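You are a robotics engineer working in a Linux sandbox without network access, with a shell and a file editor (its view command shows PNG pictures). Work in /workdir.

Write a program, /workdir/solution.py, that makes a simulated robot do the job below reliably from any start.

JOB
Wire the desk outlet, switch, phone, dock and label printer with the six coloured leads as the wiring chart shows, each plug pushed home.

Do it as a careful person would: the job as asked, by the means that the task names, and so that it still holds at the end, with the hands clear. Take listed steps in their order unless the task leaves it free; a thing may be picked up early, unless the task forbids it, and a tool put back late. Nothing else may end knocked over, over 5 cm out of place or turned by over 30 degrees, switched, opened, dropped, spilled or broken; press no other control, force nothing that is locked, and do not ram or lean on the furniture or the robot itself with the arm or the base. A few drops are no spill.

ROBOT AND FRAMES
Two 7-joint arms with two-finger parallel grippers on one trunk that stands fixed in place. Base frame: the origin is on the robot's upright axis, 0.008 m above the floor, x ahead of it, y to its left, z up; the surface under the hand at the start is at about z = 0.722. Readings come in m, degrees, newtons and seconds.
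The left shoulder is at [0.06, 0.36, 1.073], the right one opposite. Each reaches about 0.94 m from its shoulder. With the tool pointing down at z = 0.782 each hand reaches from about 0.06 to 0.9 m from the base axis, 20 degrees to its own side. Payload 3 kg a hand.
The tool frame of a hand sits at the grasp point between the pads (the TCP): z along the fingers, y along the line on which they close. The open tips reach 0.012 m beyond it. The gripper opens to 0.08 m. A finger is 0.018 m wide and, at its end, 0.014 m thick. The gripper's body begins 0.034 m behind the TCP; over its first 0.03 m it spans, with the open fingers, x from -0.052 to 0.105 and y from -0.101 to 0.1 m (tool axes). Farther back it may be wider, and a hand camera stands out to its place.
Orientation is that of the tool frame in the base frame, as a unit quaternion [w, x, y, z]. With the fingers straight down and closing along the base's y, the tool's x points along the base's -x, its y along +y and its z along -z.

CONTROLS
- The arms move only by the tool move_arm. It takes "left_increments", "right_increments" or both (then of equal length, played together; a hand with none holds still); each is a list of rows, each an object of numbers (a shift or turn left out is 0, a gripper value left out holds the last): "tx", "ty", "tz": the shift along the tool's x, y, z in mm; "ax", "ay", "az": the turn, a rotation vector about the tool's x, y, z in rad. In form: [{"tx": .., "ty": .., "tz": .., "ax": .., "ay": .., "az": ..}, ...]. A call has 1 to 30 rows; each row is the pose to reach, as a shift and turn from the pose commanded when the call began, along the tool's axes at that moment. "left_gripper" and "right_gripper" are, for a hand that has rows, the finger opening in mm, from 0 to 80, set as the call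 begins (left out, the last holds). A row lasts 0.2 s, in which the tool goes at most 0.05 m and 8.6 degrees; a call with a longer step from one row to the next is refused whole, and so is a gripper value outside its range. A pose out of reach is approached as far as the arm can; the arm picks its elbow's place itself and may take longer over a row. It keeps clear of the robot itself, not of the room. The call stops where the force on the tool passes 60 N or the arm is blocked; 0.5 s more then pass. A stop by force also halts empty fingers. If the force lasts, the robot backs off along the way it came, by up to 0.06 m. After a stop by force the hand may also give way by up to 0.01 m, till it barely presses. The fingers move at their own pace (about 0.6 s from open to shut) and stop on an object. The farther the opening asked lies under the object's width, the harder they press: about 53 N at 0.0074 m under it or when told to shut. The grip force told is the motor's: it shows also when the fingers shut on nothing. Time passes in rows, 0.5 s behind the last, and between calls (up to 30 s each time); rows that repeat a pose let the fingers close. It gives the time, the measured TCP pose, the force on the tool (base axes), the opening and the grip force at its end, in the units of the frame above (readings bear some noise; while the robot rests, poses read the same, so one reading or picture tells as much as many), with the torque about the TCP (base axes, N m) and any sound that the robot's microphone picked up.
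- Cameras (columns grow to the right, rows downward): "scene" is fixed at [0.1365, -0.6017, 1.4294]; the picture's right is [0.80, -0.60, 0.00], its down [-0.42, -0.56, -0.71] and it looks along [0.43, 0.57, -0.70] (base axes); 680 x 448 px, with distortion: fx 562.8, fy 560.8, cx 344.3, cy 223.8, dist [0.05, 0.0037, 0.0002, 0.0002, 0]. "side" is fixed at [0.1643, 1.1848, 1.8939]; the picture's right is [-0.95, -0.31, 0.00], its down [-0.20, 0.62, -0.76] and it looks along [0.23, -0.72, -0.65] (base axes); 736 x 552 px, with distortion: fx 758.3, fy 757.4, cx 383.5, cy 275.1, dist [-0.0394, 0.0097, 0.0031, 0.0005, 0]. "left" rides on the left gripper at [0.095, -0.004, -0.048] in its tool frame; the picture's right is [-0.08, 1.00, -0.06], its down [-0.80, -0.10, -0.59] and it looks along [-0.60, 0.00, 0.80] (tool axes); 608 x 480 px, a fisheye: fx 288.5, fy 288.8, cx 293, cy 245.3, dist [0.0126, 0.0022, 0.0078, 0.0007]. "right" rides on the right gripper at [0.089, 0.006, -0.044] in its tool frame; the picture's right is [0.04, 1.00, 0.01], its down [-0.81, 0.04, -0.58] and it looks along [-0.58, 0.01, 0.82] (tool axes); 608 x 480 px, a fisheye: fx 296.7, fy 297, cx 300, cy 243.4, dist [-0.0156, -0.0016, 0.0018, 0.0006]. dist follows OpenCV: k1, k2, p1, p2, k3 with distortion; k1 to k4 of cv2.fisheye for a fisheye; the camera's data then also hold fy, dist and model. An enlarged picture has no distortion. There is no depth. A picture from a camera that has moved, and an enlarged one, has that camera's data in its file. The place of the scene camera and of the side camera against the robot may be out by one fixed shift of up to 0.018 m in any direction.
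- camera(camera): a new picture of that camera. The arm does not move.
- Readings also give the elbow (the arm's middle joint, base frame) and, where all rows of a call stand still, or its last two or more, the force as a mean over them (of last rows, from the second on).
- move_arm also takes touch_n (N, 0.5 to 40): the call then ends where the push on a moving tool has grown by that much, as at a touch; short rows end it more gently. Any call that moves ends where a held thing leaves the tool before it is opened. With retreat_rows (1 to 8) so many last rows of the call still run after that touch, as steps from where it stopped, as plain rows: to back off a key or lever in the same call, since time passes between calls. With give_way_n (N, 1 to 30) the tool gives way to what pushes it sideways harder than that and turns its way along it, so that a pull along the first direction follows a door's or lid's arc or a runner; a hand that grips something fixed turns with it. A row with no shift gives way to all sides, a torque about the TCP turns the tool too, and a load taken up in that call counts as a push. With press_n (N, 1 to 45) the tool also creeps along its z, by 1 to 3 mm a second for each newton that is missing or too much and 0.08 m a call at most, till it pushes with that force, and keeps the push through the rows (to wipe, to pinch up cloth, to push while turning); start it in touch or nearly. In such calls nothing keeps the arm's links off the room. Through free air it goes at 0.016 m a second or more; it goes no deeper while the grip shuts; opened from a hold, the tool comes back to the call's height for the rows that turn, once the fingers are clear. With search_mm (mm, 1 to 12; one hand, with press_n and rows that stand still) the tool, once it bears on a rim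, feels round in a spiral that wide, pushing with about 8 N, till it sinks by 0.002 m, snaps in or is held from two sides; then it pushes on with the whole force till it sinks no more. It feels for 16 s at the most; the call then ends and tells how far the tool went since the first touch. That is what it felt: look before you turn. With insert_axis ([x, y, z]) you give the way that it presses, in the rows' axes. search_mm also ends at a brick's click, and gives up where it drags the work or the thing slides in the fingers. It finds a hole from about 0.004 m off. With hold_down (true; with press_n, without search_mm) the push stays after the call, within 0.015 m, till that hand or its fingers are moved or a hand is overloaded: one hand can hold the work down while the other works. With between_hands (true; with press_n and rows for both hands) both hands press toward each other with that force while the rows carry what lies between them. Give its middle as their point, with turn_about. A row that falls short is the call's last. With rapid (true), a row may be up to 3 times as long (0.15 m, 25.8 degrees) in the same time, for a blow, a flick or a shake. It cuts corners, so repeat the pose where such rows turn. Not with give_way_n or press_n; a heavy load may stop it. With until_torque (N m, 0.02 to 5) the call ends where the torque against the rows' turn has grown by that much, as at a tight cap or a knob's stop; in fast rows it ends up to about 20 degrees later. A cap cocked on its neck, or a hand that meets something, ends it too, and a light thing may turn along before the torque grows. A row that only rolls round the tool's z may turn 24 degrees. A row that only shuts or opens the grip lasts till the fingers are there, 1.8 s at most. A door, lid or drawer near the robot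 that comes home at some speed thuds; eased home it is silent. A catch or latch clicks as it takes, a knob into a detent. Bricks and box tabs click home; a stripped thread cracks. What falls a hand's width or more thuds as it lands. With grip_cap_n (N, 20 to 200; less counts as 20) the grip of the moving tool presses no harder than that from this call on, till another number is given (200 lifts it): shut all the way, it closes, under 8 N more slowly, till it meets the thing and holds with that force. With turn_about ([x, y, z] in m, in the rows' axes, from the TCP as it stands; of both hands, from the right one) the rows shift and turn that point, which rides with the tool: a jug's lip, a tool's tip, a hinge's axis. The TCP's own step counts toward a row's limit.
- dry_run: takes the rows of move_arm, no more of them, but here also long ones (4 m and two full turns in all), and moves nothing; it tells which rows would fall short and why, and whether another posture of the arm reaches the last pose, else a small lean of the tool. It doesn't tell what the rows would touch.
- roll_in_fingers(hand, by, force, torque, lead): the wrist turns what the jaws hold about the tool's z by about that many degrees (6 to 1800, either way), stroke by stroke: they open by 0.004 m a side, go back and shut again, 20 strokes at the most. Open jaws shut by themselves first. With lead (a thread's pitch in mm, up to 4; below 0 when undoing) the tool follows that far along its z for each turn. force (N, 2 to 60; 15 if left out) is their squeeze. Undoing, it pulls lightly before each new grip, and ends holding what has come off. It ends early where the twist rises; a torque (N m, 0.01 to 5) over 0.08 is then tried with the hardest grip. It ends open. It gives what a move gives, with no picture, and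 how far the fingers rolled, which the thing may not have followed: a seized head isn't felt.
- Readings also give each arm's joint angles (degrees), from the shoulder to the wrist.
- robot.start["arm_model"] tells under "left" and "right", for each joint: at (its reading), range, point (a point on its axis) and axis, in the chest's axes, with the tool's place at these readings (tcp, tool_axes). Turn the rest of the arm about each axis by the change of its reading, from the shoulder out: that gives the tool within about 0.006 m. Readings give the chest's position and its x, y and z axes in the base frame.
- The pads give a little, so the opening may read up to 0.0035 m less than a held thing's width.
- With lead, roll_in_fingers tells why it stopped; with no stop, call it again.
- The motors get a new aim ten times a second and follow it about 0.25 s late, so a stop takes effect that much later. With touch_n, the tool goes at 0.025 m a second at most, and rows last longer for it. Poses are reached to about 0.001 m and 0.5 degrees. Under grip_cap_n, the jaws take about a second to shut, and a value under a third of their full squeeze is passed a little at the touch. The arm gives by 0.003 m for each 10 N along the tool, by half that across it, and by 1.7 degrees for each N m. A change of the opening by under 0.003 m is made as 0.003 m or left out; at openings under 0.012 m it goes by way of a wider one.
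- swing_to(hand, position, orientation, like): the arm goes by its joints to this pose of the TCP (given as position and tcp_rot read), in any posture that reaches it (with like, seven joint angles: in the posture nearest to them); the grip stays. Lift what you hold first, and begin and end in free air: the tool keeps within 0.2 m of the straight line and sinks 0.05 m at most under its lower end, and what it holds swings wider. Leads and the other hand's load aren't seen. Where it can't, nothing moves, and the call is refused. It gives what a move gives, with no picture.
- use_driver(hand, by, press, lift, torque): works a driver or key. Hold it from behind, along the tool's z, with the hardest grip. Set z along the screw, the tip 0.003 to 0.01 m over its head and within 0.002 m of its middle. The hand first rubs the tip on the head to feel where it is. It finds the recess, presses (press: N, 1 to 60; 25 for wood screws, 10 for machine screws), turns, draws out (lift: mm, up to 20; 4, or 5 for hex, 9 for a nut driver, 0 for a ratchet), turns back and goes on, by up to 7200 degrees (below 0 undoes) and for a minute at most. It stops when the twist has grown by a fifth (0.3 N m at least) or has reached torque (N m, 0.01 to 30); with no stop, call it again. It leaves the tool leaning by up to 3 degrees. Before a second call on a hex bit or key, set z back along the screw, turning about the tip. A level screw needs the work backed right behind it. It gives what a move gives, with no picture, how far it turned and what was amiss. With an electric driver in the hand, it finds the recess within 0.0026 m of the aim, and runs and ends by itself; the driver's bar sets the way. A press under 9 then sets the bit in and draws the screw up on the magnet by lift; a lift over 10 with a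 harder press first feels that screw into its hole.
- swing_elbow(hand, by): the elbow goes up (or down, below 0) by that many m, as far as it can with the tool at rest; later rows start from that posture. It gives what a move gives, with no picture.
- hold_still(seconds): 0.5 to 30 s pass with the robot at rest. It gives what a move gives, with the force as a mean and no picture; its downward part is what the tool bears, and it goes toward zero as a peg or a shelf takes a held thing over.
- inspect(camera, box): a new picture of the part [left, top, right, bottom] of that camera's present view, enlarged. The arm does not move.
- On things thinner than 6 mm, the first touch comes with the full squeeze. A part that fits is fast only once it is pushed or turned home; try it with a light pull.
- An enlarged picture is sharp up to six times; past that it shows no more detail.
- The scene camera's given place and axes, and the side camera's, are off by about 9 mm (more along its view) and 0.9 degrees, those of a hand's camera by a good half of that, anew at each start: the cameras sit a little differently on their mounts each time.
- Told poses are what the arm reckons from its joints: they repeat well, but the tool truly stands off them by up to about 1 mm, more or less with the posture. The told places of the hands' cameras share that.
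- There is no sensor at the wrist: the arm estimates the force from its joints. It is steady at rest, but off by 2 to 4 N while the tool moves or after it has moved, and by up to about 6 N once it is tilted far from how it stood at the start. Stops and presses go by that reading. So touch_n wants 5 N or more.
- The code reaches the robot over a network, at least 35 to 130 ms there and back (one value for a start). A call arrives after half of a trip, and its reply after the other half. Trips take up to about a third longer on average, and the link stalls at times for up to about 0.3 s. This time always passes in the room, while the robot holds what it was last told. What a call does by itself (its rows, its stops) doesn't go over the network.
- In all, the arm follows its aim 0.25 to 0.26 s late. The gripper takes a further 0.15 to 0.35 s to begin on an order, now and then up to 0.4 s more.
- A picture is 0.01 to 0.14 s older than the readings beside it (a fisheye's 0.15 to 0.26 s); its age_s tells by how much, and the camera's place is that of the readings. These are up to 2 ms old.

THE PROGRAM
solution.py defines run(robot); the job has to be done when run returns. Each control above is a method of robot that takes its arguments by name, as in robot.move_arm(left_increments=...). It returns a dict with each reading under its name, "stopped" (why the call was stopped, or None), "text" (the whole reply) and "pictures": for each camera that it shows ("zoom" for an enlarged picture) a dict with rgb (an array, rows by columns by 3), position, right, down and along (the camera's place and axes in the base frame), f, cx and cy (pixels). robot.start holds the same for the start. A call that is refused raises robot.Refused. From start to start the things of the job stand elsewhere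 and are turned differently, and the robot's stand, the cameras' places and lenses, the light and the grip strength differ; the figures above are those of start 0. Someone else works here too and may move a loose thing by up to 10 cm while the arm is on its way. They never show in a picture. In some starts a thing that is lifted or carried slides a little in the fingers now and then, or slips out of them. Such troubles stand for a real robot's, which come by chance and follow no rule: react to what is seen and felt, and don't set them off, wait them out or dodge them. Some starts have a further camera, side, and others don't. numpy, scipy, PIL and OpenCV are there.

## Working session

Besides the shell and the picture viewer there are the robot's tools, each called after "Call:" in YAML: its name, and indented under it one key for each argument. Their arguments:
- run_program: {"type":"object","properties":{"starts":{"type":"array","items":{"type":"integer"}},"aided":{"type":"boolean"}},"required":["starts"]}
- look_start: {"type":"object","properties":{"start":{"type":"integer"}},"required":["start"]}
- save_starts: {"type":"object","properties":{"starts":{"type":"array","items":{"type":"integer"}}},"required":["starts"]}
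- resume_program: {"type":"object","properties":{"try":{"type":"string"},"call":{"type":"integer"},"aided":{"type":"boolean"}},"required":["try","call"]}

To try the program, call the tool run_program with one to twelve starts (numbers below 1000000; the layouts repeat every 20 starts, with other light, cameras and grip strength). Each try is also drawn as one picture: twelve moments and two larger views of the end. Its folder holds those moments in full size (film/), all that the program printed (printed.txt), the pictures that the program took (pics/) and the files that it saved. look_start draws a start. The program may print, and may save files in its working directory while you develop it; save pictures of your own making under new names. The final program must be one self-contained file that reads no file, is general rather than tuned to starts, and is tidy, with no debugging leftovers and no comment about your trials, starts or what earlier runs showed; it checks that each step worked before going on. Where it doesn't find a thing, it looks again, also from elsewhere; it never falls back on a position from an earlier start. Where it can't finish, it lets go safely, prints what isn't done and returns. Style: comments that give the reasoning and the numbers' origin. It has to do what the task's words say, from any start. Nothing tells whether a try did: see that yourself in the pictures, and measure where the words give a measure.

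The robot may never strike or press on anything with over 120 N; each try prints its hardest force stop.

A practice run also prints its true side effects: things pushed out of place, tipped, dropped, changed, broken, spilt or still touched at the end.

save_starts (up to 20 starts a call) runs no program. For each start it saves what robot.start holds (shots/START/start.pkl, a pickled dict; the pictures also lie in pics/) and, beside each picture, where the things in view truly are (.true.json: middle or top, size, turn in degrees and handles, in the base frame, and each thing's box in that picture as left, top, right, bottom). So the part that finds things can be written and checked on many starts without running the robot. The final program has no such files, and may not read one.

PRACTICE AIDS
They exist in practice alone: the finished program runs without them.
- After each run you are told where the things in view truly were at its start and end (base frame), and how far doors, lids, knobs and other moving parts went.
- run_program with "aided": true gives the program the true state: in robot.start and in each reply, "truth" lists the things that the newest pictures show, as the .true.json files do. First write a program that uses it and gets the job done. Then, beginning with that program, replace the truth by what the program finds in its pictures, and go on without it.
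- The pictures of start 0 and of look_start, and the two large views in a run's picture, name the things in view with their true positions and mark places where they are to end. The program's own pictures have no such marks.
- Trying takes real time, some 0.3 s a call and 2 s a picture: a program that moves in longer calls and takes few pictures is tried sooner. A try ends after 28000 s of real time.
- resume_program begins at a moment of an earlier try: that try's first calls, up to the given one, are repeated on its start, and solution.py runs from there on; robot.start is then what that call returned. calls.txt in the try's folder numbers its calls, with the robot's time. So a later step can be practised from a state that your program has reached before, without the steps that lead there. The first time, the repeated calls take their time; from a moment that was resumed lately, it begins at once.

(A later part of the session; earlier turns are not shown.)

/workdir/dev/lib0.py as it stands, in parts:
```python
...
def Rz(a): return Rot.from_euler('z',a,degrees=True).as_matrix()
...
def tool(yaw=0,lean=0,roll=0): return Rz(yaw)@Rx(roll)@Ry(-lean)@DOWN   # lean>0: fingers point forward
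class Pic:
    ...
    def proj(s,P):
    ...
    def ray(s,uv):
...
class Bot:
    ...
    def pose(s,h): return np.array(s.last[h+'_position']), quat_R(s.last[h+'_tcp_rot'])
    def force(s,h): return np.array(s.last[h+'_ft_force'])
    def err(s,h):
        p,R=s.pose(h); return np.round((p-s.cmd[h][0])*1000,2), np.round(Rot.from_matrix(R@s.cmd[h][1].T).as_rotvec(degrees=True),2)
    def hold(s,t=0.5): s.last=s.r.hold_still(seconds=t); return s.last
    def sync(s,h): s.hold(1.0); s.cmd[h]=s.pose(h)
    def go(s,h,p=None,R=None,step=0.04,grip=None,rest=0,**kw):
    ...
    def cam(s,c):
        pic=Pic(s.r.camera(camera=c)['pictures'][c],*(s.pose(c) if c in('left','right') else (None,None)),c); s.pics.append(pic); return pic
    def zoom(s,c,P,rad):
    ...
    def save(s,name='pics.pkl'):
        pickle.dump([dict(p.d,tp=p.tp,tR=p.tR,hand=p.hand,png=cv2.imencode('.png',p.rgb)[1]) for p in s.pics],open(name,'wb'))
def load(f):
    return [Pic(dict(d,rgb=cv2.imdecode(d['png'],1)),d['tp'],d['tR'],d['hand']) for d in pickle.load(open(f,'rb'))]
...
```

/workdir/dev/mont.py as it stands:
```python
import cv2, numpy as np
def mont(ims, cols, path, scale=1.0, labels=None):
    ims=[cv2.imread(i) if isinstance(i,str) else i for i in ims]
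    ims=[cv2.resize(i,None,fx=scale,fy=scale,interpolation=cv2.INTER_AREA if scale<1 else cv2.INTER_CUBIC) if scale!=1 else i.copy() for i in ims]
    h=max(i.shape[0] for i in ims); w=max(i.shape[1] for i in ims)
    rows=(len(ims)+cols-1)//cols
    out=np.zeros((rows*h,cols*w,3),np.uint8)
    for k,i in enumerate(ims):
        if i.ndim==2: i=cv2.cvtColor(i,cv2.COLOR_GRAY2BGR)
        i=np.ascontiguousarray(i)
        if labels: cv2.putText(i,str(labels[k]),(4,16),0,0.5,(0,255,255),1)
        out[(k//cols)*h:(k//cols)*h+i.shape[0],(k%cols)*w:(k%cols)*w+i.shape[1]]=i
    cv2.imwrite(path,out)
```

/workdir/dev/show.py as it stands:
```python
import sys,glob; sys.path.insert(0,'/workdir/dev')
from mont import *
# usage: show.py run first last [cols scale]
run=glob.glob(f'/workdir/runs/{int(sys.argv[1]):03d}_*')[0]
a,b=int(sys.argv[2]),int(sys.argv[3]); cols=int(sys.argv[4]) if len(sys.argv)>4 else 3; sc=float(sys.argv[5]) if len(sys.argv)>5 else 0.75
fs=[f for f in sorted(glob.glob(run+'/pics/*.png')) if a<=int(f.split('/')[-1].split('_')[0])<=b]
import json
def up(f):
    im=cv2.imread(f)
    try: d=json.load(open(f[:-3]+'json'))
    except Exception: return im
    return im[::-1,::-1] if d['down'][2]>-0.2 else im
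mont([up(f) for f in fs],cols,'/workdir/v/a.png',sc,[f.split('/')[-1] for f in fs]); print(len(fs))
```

View /workdir/v/a.png

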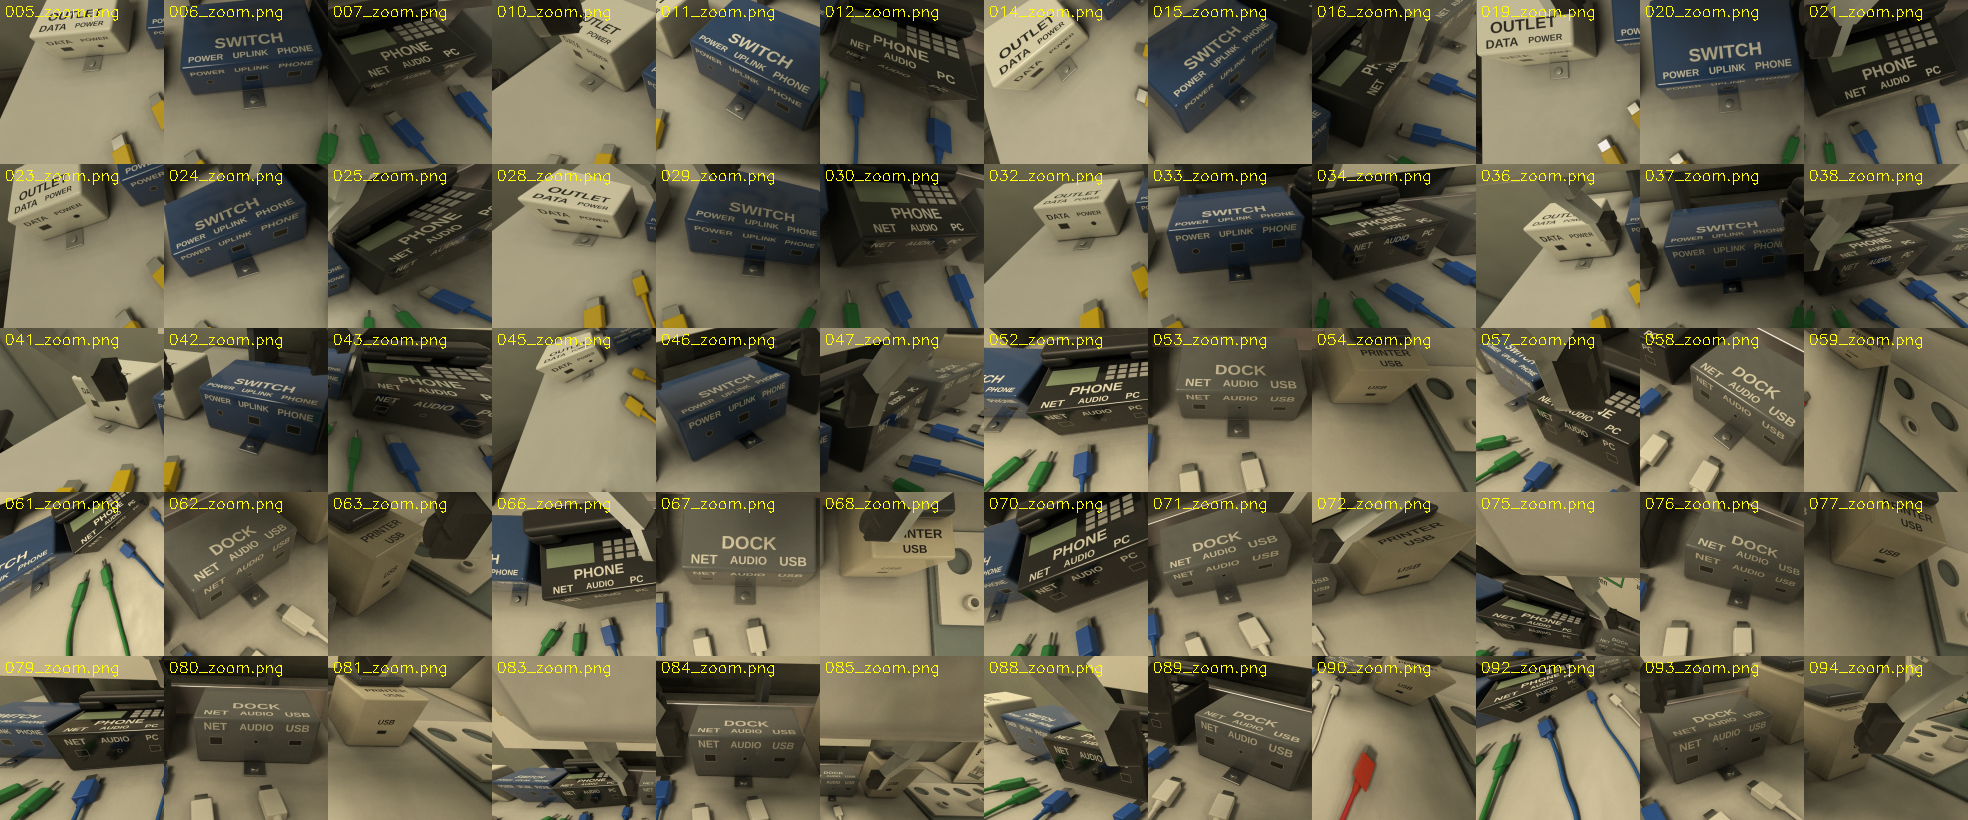

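```bash
cd /workdir; cat >> dev/lib0.py <<'E'
def rectify(pic,o,eu,ev,n,res,interp=cv2.INTER_LINEAR):
    """image of plane: pixel (u,v) -> o+(u-nu/2)*res*eu+(v-nv/2)*res*ev"""
    u,v=np.meshgrid(np.arange(n[0])-n[0]/2,np.arange(n[1])-n[1]/2)
    P=np.asarray(o)+res*(u[...,None]*np.asarray(eu)+v[...,None]*np.asarray(ev))
    m=pic.proj(P).astype(np.float32)
    return cv2.remap(pic.rgb,m[...,0],m[...,1],interp)
def corrected(pic,x):
    q=Pic(dict(pic.d,rgb=pic.rgb),pic.tp,pic.tR,pic.hand); q.p=q.p+q.R@x[:3]; q.R=q.R@Rot.from_rotvec(x[3:6]).as_matrix(); return q
def triang(pics,uvs):
    A=np.zeros((3,3));b=np.zeros(3)
    for p,uv in zip(pics,uvs):
        d=p.ray(uv); M=np.eye(3)-np.outer(d,d); A+=M; b+=M@p.p
    return np.linalg.solve(A,b)
E
cat > dev/cal1.py <<'E'
import sys; sys.path.insert(0,'/workdir/dev')
from lib0 import *; from mont import mont
from scipy.optimize import least_squares
P=load('runs/005_start0/pics.pkl')[2:]
out={}
for h,pics,o in (('left',P[1:30:3],[0.67,0.08,0.772]),('right',P[31:60:3],[0.61,-0.25,0.772])):
    x=np.zeros(6); o=np.array(o); eu=np.array([0,-1,0.]); ev=np.array([-1,0,0.]); res=0.00025; n=(640,480)
    for it in range(3):
        cp=[corrected(p,x) for p in pics]
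        ims=[rectify(p,o,eu,ev,n,res) for p in cp]
        def prep(i):
            g=i.astype(np.float32).mean(2); g=g-cv2.GaussianBlur(g,(0,0),10); return g/(np.sqrt(cv2.GaussianBlur(g*g,(0,0),15))+3)
        G=[prep(i) for i in ims]
        pts=cv2.goodFeaturesToTrack(G[0][160:320,130:510],60,0.05,14)[:,0]+[130,160]; pts=pts.astype(int)
        obs=np.zeros((len(pics),len(pts),2)); ok=np.zeros(obs.shape[:2],bool)
        for k,g in enumerate(G):
            c=cv2.matchTemplate(g,G[0][170:310,150:490],cv2.TM_CCOEFF_NORMED); _,mx,_,l=cv2.minMaxLoc(c); sh=np.array(l)-[150,170]
            for j,(u,v) in enumerate(pts):
                U,V=u+sh[0],v+sh[1]
                c=cv2.matchTemplate(g[V-26:V+27,U-26:U+27],G[0][v-16:v+17,u-16:u+17],cv2.TM_CCOEFF_NORMED); _,m,_,(a,b)=cv2.minMaxLoc(c)
                if m>0.85 and 0<a<20 and 0<b<20:
                    da=0.5*(c[b,a-1]-c[b,a+1])/(c[b,a-1]-2*m+c[b,a+1]); db=0.5*(c[b-1,a]-c[b+1,a])/(c[b-1,a]-2*m+c[b+1,a])
                    obs[k,j]=cp[k].proj(o+res*((U+a-10+da-n[0]/2)*eu+(V+b-10+db-n[1]/2)*ev)); ok[k,j]=True
        keep=ok.sum(0)>=8; obs=obs[:,keep]; ok=ok[:,keep]
        def resid(x,full=False):
            cp=[corrected(p,x) for p in pics]
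            D=np.array([p.ray(u) for p,u in zip(cp,obs)]); C=np.array([p.p for p in cp])
            M=(np.eye(3)-D[...,None]*D[...,None,:])*ok[...,None,None]
            X=np.linalg.solve(M.sum(0),np.einsum('kjab,kb->ja',M,C)[...,None])[...,0]
            r=np.einsum('kjab,kjb->kja',M,X[None]-C[:,None])*1000
            return (X,r) if full else r.ravel()
        s=least_squares(resid,x,x_scale=0.01,loss='soft_l1',f_scale=0.5); x=s.x
        X,r=resid(x,True); o[2]=np.median(X[:,2])
        print(h,keep.sum(),'t',x[:3]*1000,'rot',np.degrees(x[3:]),'z',o[2],X[:,2].std(),'rms',np.sqrt((r**2).sum()/ok.sum()))
    print(r.sum(1)/ok.sum(1)[:,None]); print('plane',np.linalg.lstsq(np.c_[X[:,:2]-X[:,:2].mean(0),np.ones(len(X))],X[:,2],rcond=None)[0])
    out[h]=x
    mont([i[...,::-1] for i in ims]+[np.mean(ims,0).astype(np.uint8)[...,::-1]],4,f'v/{h}.png',0.6)
pickle.dump(out,open('dev/cal0.pkl','wb'))
E
python3 dev/cal1.py
```

```text
left 50 t [ 2.4045  1.6032 -5.3967] rot [ 0.1658 -0.4393  0.217 ] z 0.7795043204548389 1.9220883569186253e-05 rms 0.20786105544386213
left 54 t [ 2.3982  1.6507 -5.415 ] rot [ 0.1745 -0.4356  0.2177] z 0.7795110310060894 2.019567120692057e-05 rms 0.21109861950931008
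left 54 t [ 2.3763  1.6583 -5.4117] rot [ 0.1752 -0.4326  0.2142] z 0.7795211850065431 2.1327850944627947e-05 rms 0.2110279757594791
[[ 0.0736 -0.1278  0.0717]
 [-0.0422  0.0555 -0.0135]
 [-0.0766 -0.0272 -0.0285]
 [-0.1207 -0.4444 -0.0015]
 [ 0.0213  0.0565  0.0018]
 [-0.0353  0.1365 -0.0518]
 [ 0.0358  0.2681 -0.0407]
 [-0.04    0.0903 -0.1017]
 [ 0.0681 -0.0801  0.0827]
 [ 0.116   0.0727  0.0815]]
plane [-0.0006  0.0005  0.7795]
right 33 t [ 7.7355  3.1166 -0.3464] rot [-0.5103 -0.6134  0.4658] z 0.7788198634703488 3.438218500699558e-05 rms 0.176501233502881
right 35 t [ 7.6852  3.2039 -0.3557] rot [-0.4889 -0.6032  0.4643] z 0.778829124677275 2.694299869723134e-05 rms 0.17879971635531478
right 34 t [ 7.7022  3.2149 -0.3555] rot [-0.4869 -0.6067  0.4656] z 0.7788299474529701 2.7589689993795782e-05 rms 0.17870771168981964
[[-0.1849  0.072  -0.1426]
 [ 0.0626  0.1115  0.0864]
 [ 0.0516 -0.0965  0.0903]
 [-0.0648 -0.3154  0.0047]
 [ 0.0505  0.0869  0.0254]
 [ 0.0234  0.098   0.0082]
 [-0.0551 -0.1624 -0.043 ]
 [-0.0019  0.105  -0.0449]
 [ 0.0262 -0.0294  0.0299]
 [ 0.0923  0.1302 -0.0145]]
plane [0.001  0.0007 0.7788]
```

```bash
cd /workdir; cat > dev/meas1.py <<'E'
import sys; sys.path.insert(0,'/workdir/dev')
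from lib0 import *; from mont import mont
from scipy.optimize import minimize
cal=pickle.load(open('dev/cal0.pkl','rb'))
P=[corrected(p,cal[p.hand]) for p in load('runs/005_start0/pics.pkl')[2:]]
def grid(im,res,step=0.01):
    im=np.ascontiguousarray(im[...,::-1]); h,w=im.shape[:2]
    im=np.clip(im*(200/np.percentile(im,99)),0,255).astype(np.uint8)
    for k in range(-30,31):
        u=int(round(w/2+k*step/res)); v=int(round(h/2+k*step/res))
        for kk in range(-30,31):
            cv2.circle(im,(u,int(round(h/2+kk*step/res))),2 if k==0 or kk==0 else 1,(0,0,255),-1)
    return im
ims=[]
for k,o in ((9,[0.70,0.21,0.7795]),(10,[0.68,0.08,0.7795]),(11,[0.66,-0.07,0.7795]),(40,[0.62,-0.25,0.779]),(41,[0.6,-0.39,0.80])):
    ims.append(grid(rectify(P[k],o,[0,-1,0],[-1,0,0],(640,560),0.00025),0.00025))
mont(ims,3,'v/a.png')
E
python3 dev/meas1.py
```

```text
(no output)
```

View /workdir/v/a.png

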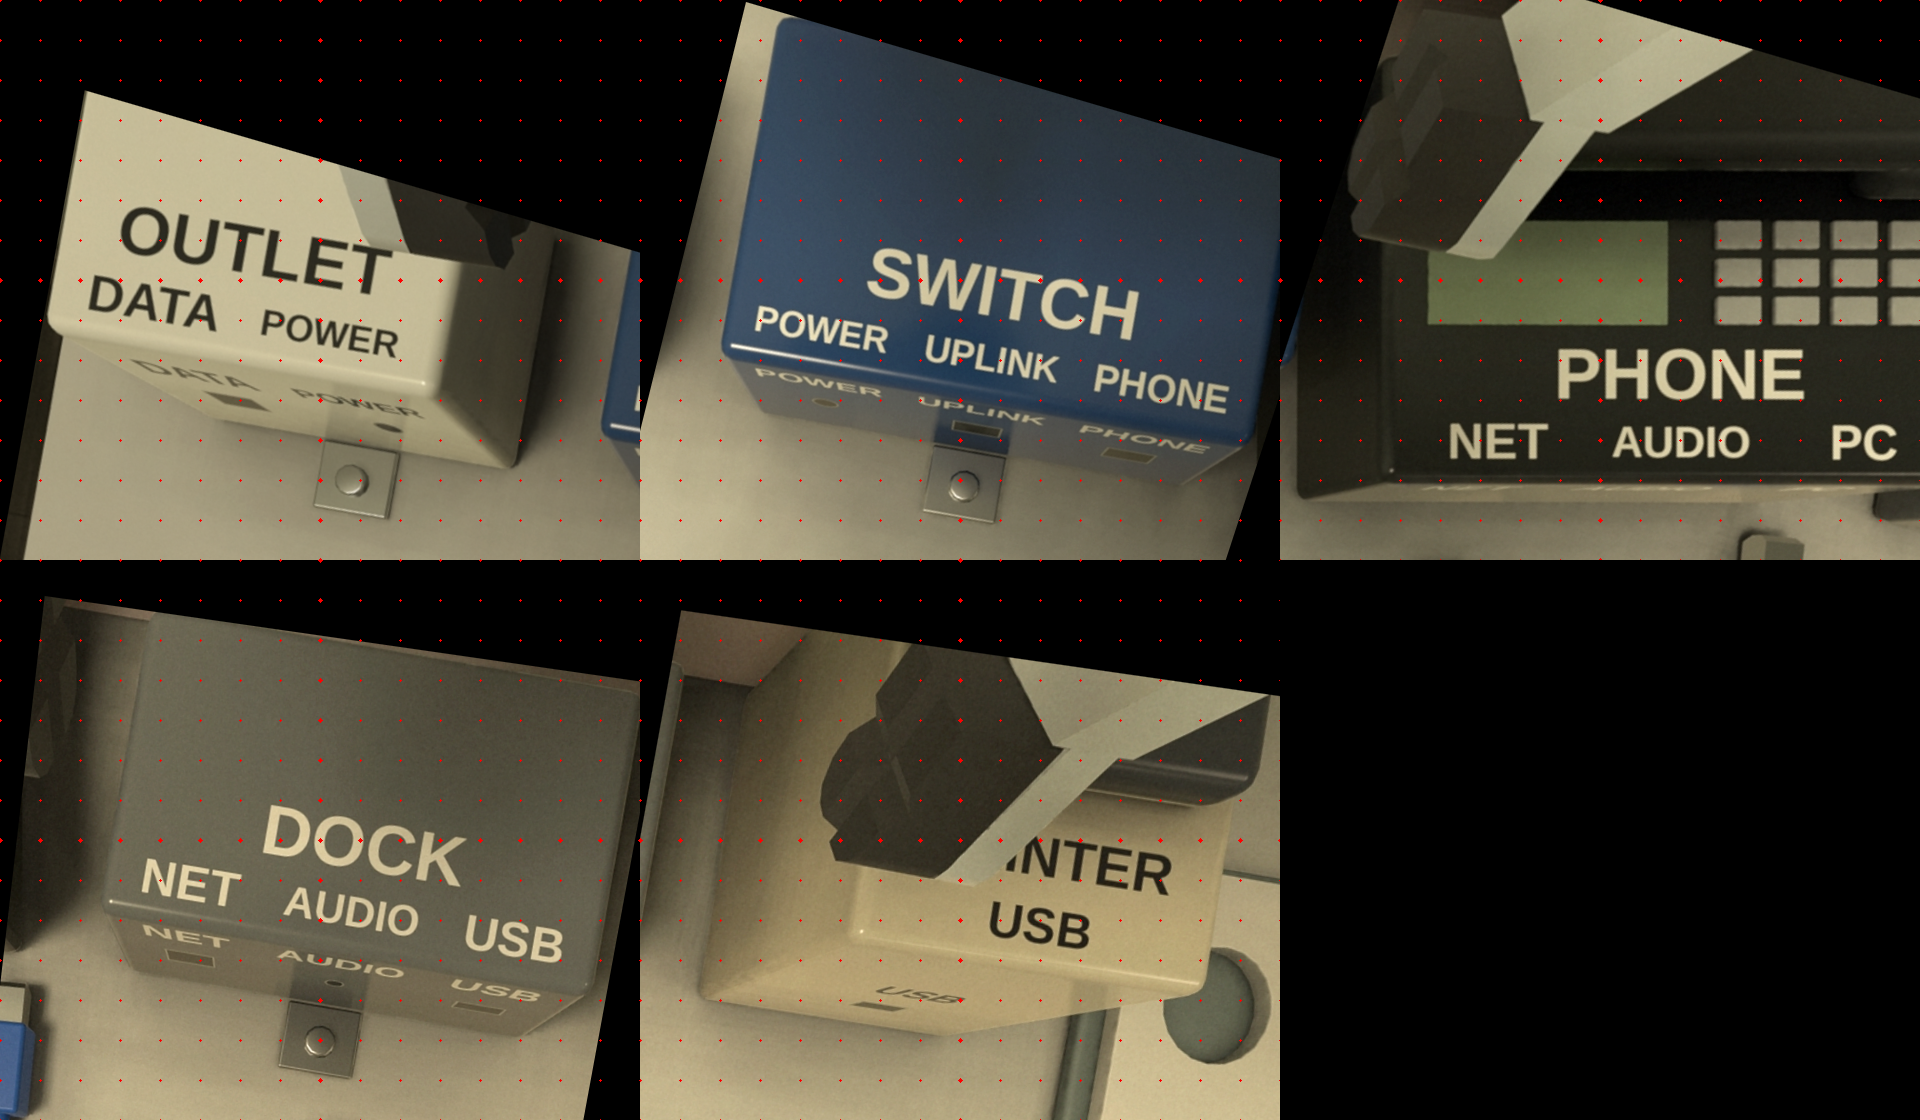

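```bash
cd /workdir; cat >> dev/meas1.py <<'E'
def prep(i):
    g=i.astype(np.float32).mean(2); g=g-cv2.GaussianBlur(g,(0,0),10); return cv2.GaussianBlur(g/(np.sqrt(cv2.GaussianBlur(g*g,(0,0),15))+3),(0,0),1)
def px(o,u,v): return np.array([o[0]-(v-280)*0.00025,o[1]-(u-320)*0.00025])
ims=[];D={}
for name,ks,o,a,b in (('outlet',[15,18,21,3],[0.70,0.21],(48,332),(435,398)),('switch',[19,22,25,28,1,4,7],[0.68,0.08],(82,356),(608,450)),('phone',[20,17,14,2,30,36,45],[0.66,-0.07],(105,484),(695,484)),('dock',[49,52,55,58,31,34,37],[0.62,-0.25],(102,348),(595,434)),('printer',[47,50,32,38,44],[0.6,-0.39],(210,380),(560,436))):
    A,B=px(o,*a),px(o,*b); c=(A+B)/2; yaw=np.degrees(np.arctan2(*(A-B)[::-1]))-90; w=np.linalg.norm(A-B)
    def stack(x,z=0.755,hh=0.04,res=0.0004,ww=w):
        R=Rz(yaw+x[1]); o=np.r_[c,z]+R[:,0]*x[0]/1000
        return [rectify(P[k],o,-R[:,1],[0,0,-1],(int(ww/res),int(hh/res)),res) for k in ks],o
    def cost(x): return -(np.mean([prep(i) for i in stack(x)[0]],0)**2).mean()
    x0=min(([d,0] for d in np.arange(-8,8,0.7)),key=cost)
    s=minimize(cost,x0,method='Nelder-Mead',options=dict(initial_simplex=[x0,[x0[0]+.5,0],[x0[0],.5]],xatol=0.02))
    st,o=stack(s.x,0.76,0.11,0.00025,0.16); print(name,w,o,yaw+s.x[1],s.x,s.fun); D[name]=(o,yaw+s.x[1])
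    ims.append(grid(np.median(st,0).astype(np.uint8),0.00025))
mont(ims,3,'v/a.png'); pickle.dump(D,open('dev/dev0.pkl','wb'))
E
python3 dev/meas1.py
```

```text
outlet 0.09814689246226803 [0.6774 0.2299 0.76  ] -10.210665012335724 [-1.3806 -0.5324] -0.3046635687351227
switch 0.1335833073404009 [0.6499 0.0736 0.76  ] -10.093123555016788 [0.6476 0.0391] -0.21306312084197998
phone 0.1475 [ 0.6084 -0.09    0.76  ] -0.35617951676249504 [-0.6064 -0.3562] -0.15587757527828217
dock 0.12511120053776156 [ 0.5918 -0.2571  0.76  ] -9.882225458937668 [-0.4138  0.013 ] -0.22012566030025482
printer 0.08861292230820517 [ 0.5664 -0.406   0.76  ] -8.265699589279365 [-1.5742  0.8246] -0.1606329381465912
```

View /workdir/v/a.png

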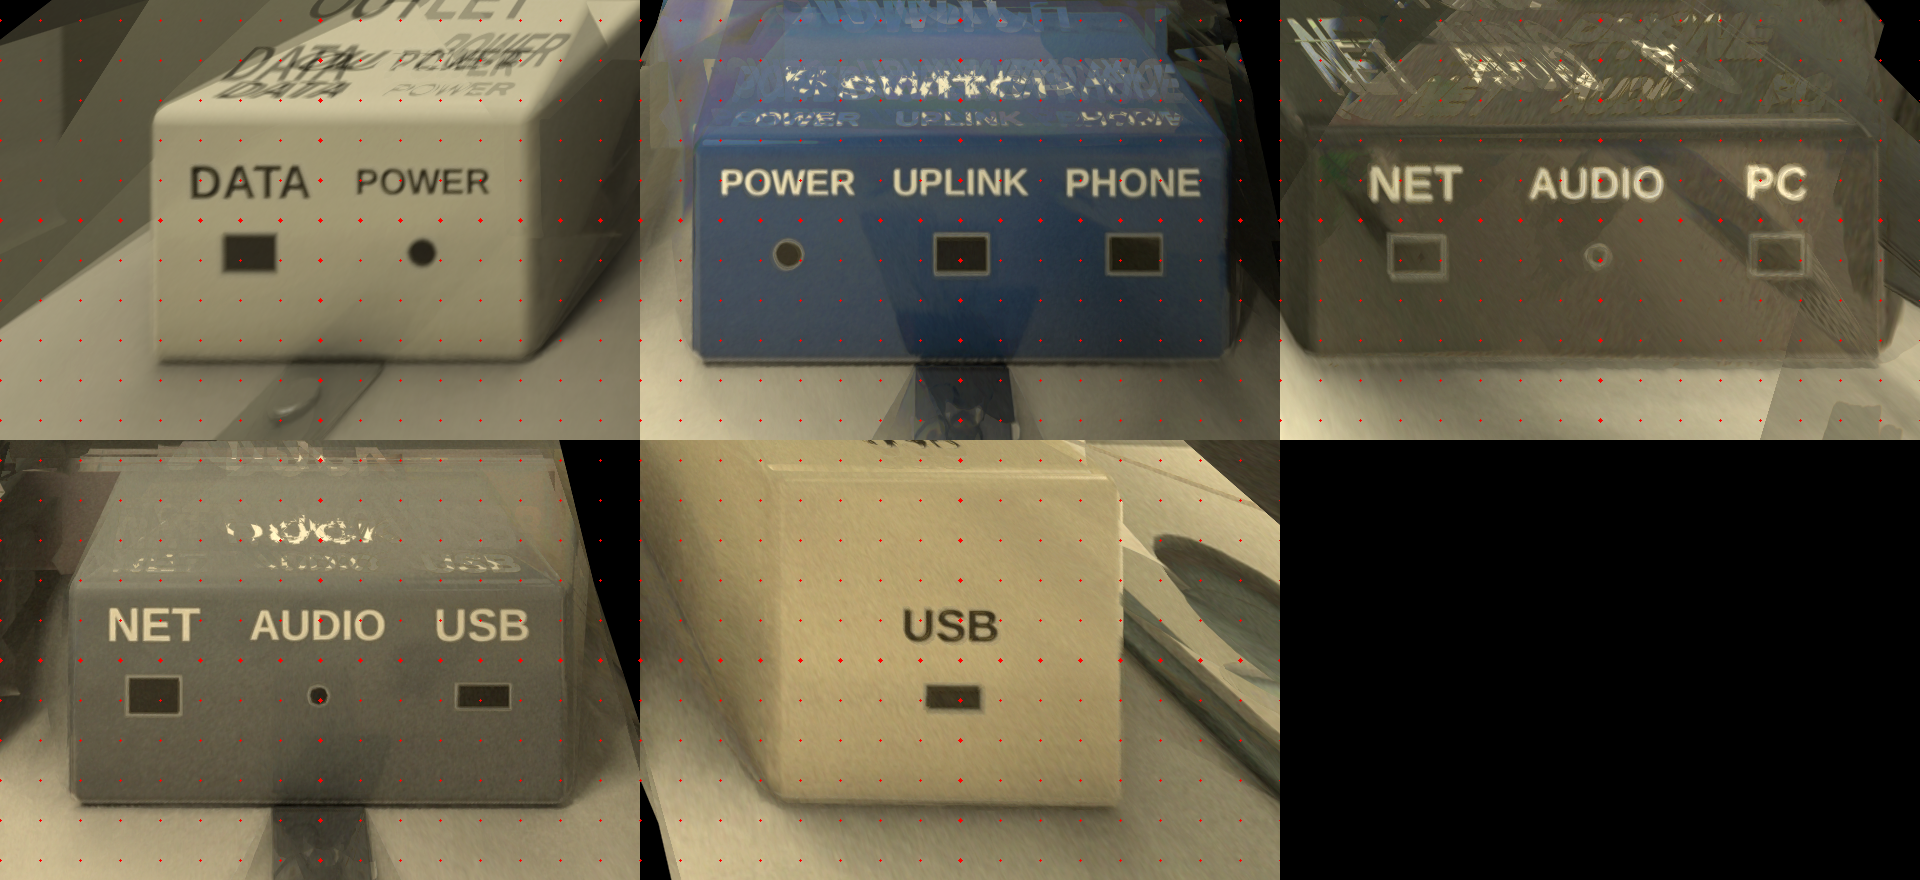

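```bash
cd /workdir; cat > solution.py <<'E'
import sys; sys.path.insert(0,'/workdir/dev')
from lib0 import *
def truth(b,name):
    b.cam('scene'); r=b.r.camera(camera='side')
    for t in r['truth']:
        if t['name']==name: print('    T',t['centre'],t['yaw'],t.get('tilt'),t['foot_top_z'])
def run(robot):
    b=Bot(robot); h='left'
    b.go('right',[0.52,-0.12,0.86],tool(75,40))
    b.go(h,[0.54,0.25,0.76],tool(16),grip=30,rest=3)
    b.go(h,[0.54,0.25,0.72],step=0.002,touch_n=6); print('touch',b.pose(h)[0],b.force(h)); b.hold(1); print(b.pose(h)[0],b.force(h))
    b.cmd[h]=b.pose(h); b.go(h,[0.54,0.25,0.77],rest=4); print('err after stop',*b.err(h)); b.sync(h)
    R=tool(16); g=np.array([0.544,0.187,0.735])-Rz(16)[:,0]*0.004
    b.go(h,g+[0,0,0.03],R,rest=3); b.zoom(h,g,0.035)
    b.go(h,g,step=0.01,rest=2); print(*b.err(h),b.force(h))
    b.go(h,grip=0,rest=3); print('grip',b.last['left_opening'],b.last['left_grip_force'],b.force(h))
    b.zoom(h,g-[0,0,0.005],0.025)
    b.go(h,g+[0,0,0.03],step=0.01,rest=2); b.zoom(h,b.pose(h)[0]-[0,0,0.005],0.025); truth(b,'yellow plug')
    S=np.array([0.6774,0.2299,0.7518])+Rz(-10.1)[:,1]*0.0176; n=Rz(-10.1)[:,0]
    pre=S-n*0.036+[0,0,0.0055]
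    b.go(h,pre-n*0.03,tool(-10.1),step=0.02)
    b.go('right',[0.60,0.03,0.84],tool(75,25))
    b.go(h,pre,step=0.005,rest=3); print(*b.err(h),b.force(h))
    b.zoom(h,pre-[0,0,0.005],0.025); b.zoom('right',pre,0.05); truth(b,'yellow plug')
    for k in range(4,34):
        b.go(h,pre+n*0.001*k); F=Rz(10.1)@b.force(h); print(k,Rz(10.1)@(b.pose(h)[0]-pre)*1000,F,b.last['left_wrist_torque'])
        if k%6==0: b.zoom('right',pre+n*0.01,0.04)
        if abs(F[0])>40: break
    b.zoom(h,b.pose(h)[0]-[0,0,0.005],0.025); b.zoom('right',pre+n*0.01,0.04); truth(b,'yellow plug')
    for j in range(k,k-25,-1):
        b.go(h,pre+n*0.001*j); F=Rz(10.1)@b.force(h); print(j,Rz(10.1)@(b.pose(h)[0]-pre)*1000,F,b.last['left_wrist_torque'])
        if F[0]>8 and j<k-3: break
    b.save()
E
```

```text
(no output)
```

Call:
run_program:
  starts: [0]
  aided: true

```text
start 0: the program ran to its end; ended at 63 s after 78 calls; force stops 0; side effects: hd yellow lead a is still touched; picture: runs/006_start0/film.png
truly, at the start (base frame, m): yellow lead middle [0.457, 0.127, 0.725]; yellow plug middle [0.544, 0.187, 0.729], turned -74.0 degrees; yellow plug middle [0.577, 0.142, 0.729], turned -71.0 degrees; black lead middle [0.368, 0.246, 0.72]; black plug middle [0.446, 0.298, 0.728], turned -82.0 degrees; black plug middle [0.494, 0.255, 0.728], turned -79.0 degrees; blue lead middle [0.459, -0.116, 0.725]; blue plug middle [0.563, -0.064, 0.729], turned -79.0 degrees; blue plug middle [0.574, -0.157, 0.729], turned -96.0 degrees; green lead middle [0.463, 0.036, 0.725]; green plug middle [0.572, 0.023, 0.727], turned -128.0 degrees; green plug middle [0.561, -0.016, 0.727], turned -98.0 degrees; red lead middle [0.335, -0.259, 0.726]; red plug middle [0.452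, -0.224, 0.729], turned -96.0 degrees; red plug middle [0.429, -0.344, 0.729], turned -113.0 degrees; white lead middle [0.421, -0.236, 0.725]
truly, at the end (base frame, m): yellow lead middle [0.535, 0.245, 0.734]; yellow plug middle [0.668, 0.249, 0.751], turned -100.0 degrees; yellow plug middle [0.589, 0.139, 0.729], turned -130.0 degrees; black lead middle [0.368, 0.246, 0.72]; black plug middle [0.446, 0.298, 0.728], turned -82.0 degrees; black plug middle [0.493, 0.255, 0.728], turned -81.0 degrees; blue lead middle [0.459, -0.116, 0.725]; blue plug middle [0.563, -0.064, 0.729], turned -79.0 degrees; blue plug middle [0.574, -0.157, 0.729], turned -96.0 degrees; green lead middle [0.463, 0.036, 0.725]; green plug middle [0.572, 0.023, 0.727], turned -128.0 degrees; green plug middle [0.561, -0.016, 0.727], turned -98.0 degrees; red lead middle [0.335, -0.259, 0.726]; red plug middle [0.452, -0.224, 0.729], turned -96.0 degrees; red plug middle [0.429, -0.344, 0.729], turned -113.0 degrees; white lead middle [0.421, -0.236, 0.725]
3.4   ] [-0.06, -0.01, 0.02]
19 [16.3225 -0.0793  0.7   ] [-11.1627  -0.0585   4.4   ] [-0.06, -0.02, -0.03]
   ! ['heard: snap']
20 [17.806  -0.4245  0.8   ] [-8.8876  0.8547  3.4   ] [-0.06, -0.02, -0.02]
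21 [17.806  -0.4245  0.8   ] [-11.3206   0.8276   4.3   ] [-0.06, 0.0, -0.01]
22 [19.1493  0.018   0.7   ] [-12.3158   0.1424   3.9   ] [-0.12, -0.06, -0.07]
23 [19.1668 -0.0805  0.7   ] [-15.7684   0.1369   4.6   ] [-0.14, -0.08, -0.02]
24 [19.1668 -0.0805  0.7   ] [-18.4401   0.8799   5.6   ] [-0.13, -0.1, 0.01]
25 [19.1668 -0.0805  0.7   ] [-20.1811  -0.7507   6.1   ] [-0.12, -0.14, 0.03]
26 [19.1843 -0.1789  0.8   ] [-23.4786   0.0839   7.5   ] [-0.12, -0.21, 0.1]
27 [19.1843 -0.1789  0.8   ] [-27.5959  -0.751    8.7   ] [-0.09, -0.26, 0.14]
28 [19.2019 -0.2774  0.8   ] [-30.3836   0.0729   9.4   ] [-0.11, -0.27, 0.17]
29 [19.2019 -0.2774  0.8   ] [-34.617   -0.6812  11.    ] [-0.11, -0.32, 0.2]
30 [19.2019 -0.2774  0.8   ] [-37.4222   0.2411  11.9   ] [-0.13, -0.35, 0.17]
31 [19.3003 -0.2599  0.8   ] [-41.5571  -0.4954  12.9   ] [-0.12, -0.39, 0.19]
    T [0.668, 0.249, 0.752] -100.0 90 [0.744, 0.759]
    T [0.589, 0.139, 0.729] -130.0 90 [0.722, 0.736]
31 [19.3003 -0.2599  0.8   ] [-41.5571  -0.4954  13.2   ] [-0.12, -0.39, 0.17]
30 [19.3003 -0.2599  0.8   ] [-37.2253   0.2762  11.8   ] [-0.13, -0.33, 0.16]
29 [19.3003 -0.2599  0.8   ] [-34.6345  -0.5828  11.1   ] [-0.1, -0.32, 0.16]
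28 [19.3003 -0.2599  0.8   ] [-30.1058   0.2239   9.3   ] [-0.11, -0.27, 0.15]
27 [19.3003 -0.2599  0.8   ] [-27.399  -0.716   8.6  ] [-0.09, -0.25, 0.15]
26 [19.3003 -0.2599  0.7   ] [-22.8879   0.1892   6.7   ] [-0.09, -0.19, 0.13]
25 [19.3003 -0.2599  0.7   ] [-23.2817   0.119    7.    ] [-0.09, -0.21, 0.13]
24 [19.3003 -0.2599  0.7   ] [-20.3955  -0.6873   6.    ] [-0.08, -0.19, 0.13]
23 [19.3003 -0.2599  0.7   ] [-16.2606   0.0492   4.7   ] [-0.08, -0.15, 0.09]
22 [19.3003 -0.2599  0.7   ] [-13.3745  -0.7572   3.7   ] [-0.09, -0.13, 0.09]
21 [19.3003 -0.2599  0.7   ] [-9.1411 -0.0031  2.3   ] [-0.07, -0.07, 0.06]
20 [19.2828 -0.1614  0.7   ] [-6.1741 -0.6935  1.5   ] [-0.07, -0.04, 0.05]
19 [19.1843 -0.1789  0.7   ] [-2.0392  0.0431  0.6   ] [-0.07, -0.03, 0.05]
18 [19.1843 -0.1789  0.7   ] [ 1.9542 -1.2771  0.1   ] [-0.07, -0.02, 0.03]
17 [19.1843 -0.1789  0.6   ] [ 5.7763 -0.4947 -1.1   ] [-0.06, -0.04, 0.01]
16 [19.1843 -0.1789  0.6   ] [ 6.2051 -0.6215 -1.5   ] [-0.08, -0.05, -0.02]
15 [19.1668 -0.0805  0.6   ] [ 9.9773 -1.27   -4.6   ] [-0.06, -0.03, -0.04]
```

```bash
cd /workdir; python3 dev/show.py 6 3 100 5 0.5; head -40 runs/006_start0/printed.txt
```

```text
18
   ! ["stopped in row 16 (left hand): the force on the tool changed by as much as was asked; the commanded pose now lies on the row's line, as far along as the tool got"]
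touch [0.5399 0.2496 0.7348] [-0.8 -0.6  1.5]
[0.54   0.2496 0.7348] [-0.8 -0.6  1.5]
err after stop [ 0.1  0.2 -0.5] [0. 0. 0.]
[ 0.15 -0.3   0.7 ] [ 0.02 -0.11  0.1 ] [-1.1 -0.2  0.7]
grip 0.0148 52.9 [-0.9 -0.2  0.7]
    T [0.544, 0.187, 0.759] -74.0 90 [0.752, 0.766]
    T [0.577, 0.142, 0.729] -71.0 90 [0.722, 0.736]
[ 0.36 -0.34 -0.1 ] [-0.01 -0.11  0.23] [-0.8 -0.2 -0.5]
    T [0.649, 0.252, 0.751] -100.0 90 [0.744, 0.757]
    T [0.587, 0.14, 0.729] -125.0 90 [0.722, 0.736]
4 [ 3.8273 -0.0704 -0.1   ] [-1.2516  0.1834 -0.6   ] [-0.11, -0.17, 0.11]
5 [ 5.4025  0.2102 -0.1   ] [-1.1113 -0.6042 -0.7   ] [0.02, -0.05, 0.12]
6 [ 6.3129 -0.3386 -0.3   ] [-1.737  -0.5126 -1.3   ] [0.08, -0.17, 0.05]
7 [ 6.8119 -0.8592 -0.4   ] [-1.5927 -0.1821 -0.9   ] [-0.04, -0.23, 0.03]
8 [ 8.317  -0.1848  0.7   ] [-1.7115  1.625  -0.6   ] [-0.12, -0.17, 0.06]
9 [ 9.1396 -0.2414  0.7   ] [-2.4465  1.1894  1.9   ] [-0.07, -0.23, 0.04]
10 [ 9.5334 -0.1713  0.8   ] [-3.2907  0.2264  0.8   ] [-0.14, -0.15, -0.03]
11 [10.0783 -0.3789  0.8   ] [-4.1417 -0.1283  2.4   ] [-0.16, -0.16, 0.03]
12 [11.3581 -0.151   0.6   ] [-4.9361  0.3396  2.8   ] [-0.13, -0.1, 0.08]
13 [12.1633 -0.1091  0.9   ] [-4.6232  0.2938  0.3   ] [-0.17, 0.07, 0.1]
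14 [13.2004 -0.2291  0.7   ] [-6.2928  1.1137  3.7   ] [-0.15, 0.04, 0.05]
15 [13.6117 -0.2574  0.7   ] [-7.9665  0.8156  3.7   ] [-0.12, 0.01, 0.04]
16 [13.6117 -0.2574  0.7   ] [-9.0036  0.9356  4.1   ] [-0.12, 0.0, 0.04]
17 [14.2834 -0.0362  0.8   ] [-11.5593   1.5976   4.3   ] [-0.1, 0.0, 0.05]
18 [15.2045 -0.0753  0.7   ] [-9.8586 -0.5372  3.4   ] [-0.06, -0.01, 0.02]
19 [16.3225 -0.0793  0.7   ] [-11.1627  -0.0585   4.4   ] [-0.06, -0.02, -0.03]
   ! ['heard: snap']
20 [17.806  -0.4245  0.8   ] [-8.8876  0.8547  3.4   ] [-0.06, -0.02, -0.02]
21 [17.806  -0.4245  0.8   ] [-11.3206   0.8276   4.3   ] [-0.06, 0.0, -0.01]
22 [19.1493  0.018   0.7   ] [-12.3158   0.1424   3.9   ] [-0.12, -0.06, -0.07]
23 [19.1668 -0.0805  0.7   ] [-15.7684   0.1369   4.6   ] [-0.14, -0.08, -0.02]
24 [19.1668 -0.0805  0.7   ] [-18.4401   0.8799   5.6   ] [-0.13, -0.1, 0.01]
25 [19.1668 -0.0805  0.7   ] [-20.1811  -0.7507   6.1   ] [-0.12, -0.14, 0.03]
26 [19.1843 -0.1789  0.8   ] [-23.4786   0.0839   7.5   ] [-0.12, -0.21, 0.1]
27 [19.1843 -0.1789  0.8   ] [-27.5959  -0.751    8.7   ] [-0.09, -0.26, 0.14]
28 [19.2019 -0.2774  0.8   ] [-30.3836   0.0729   9.4   ] [-0.11, -0.27, 0.17]
29 [19.2019 -0.2774  0.8   ] [-34.617   -0.6812  11.    ] [-0.11, -0.32, 0.2]
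30 [19.2019 -0.2774  0.8   ] [-37.4222   0.2411  11.9   ] [-0.13, -0.35, 0.17]
31 [19.3003 -0.2599  0.8   ] [-41.5571  -0.4954  12.9   ] [-0.12, -0.39, 0.19]
```

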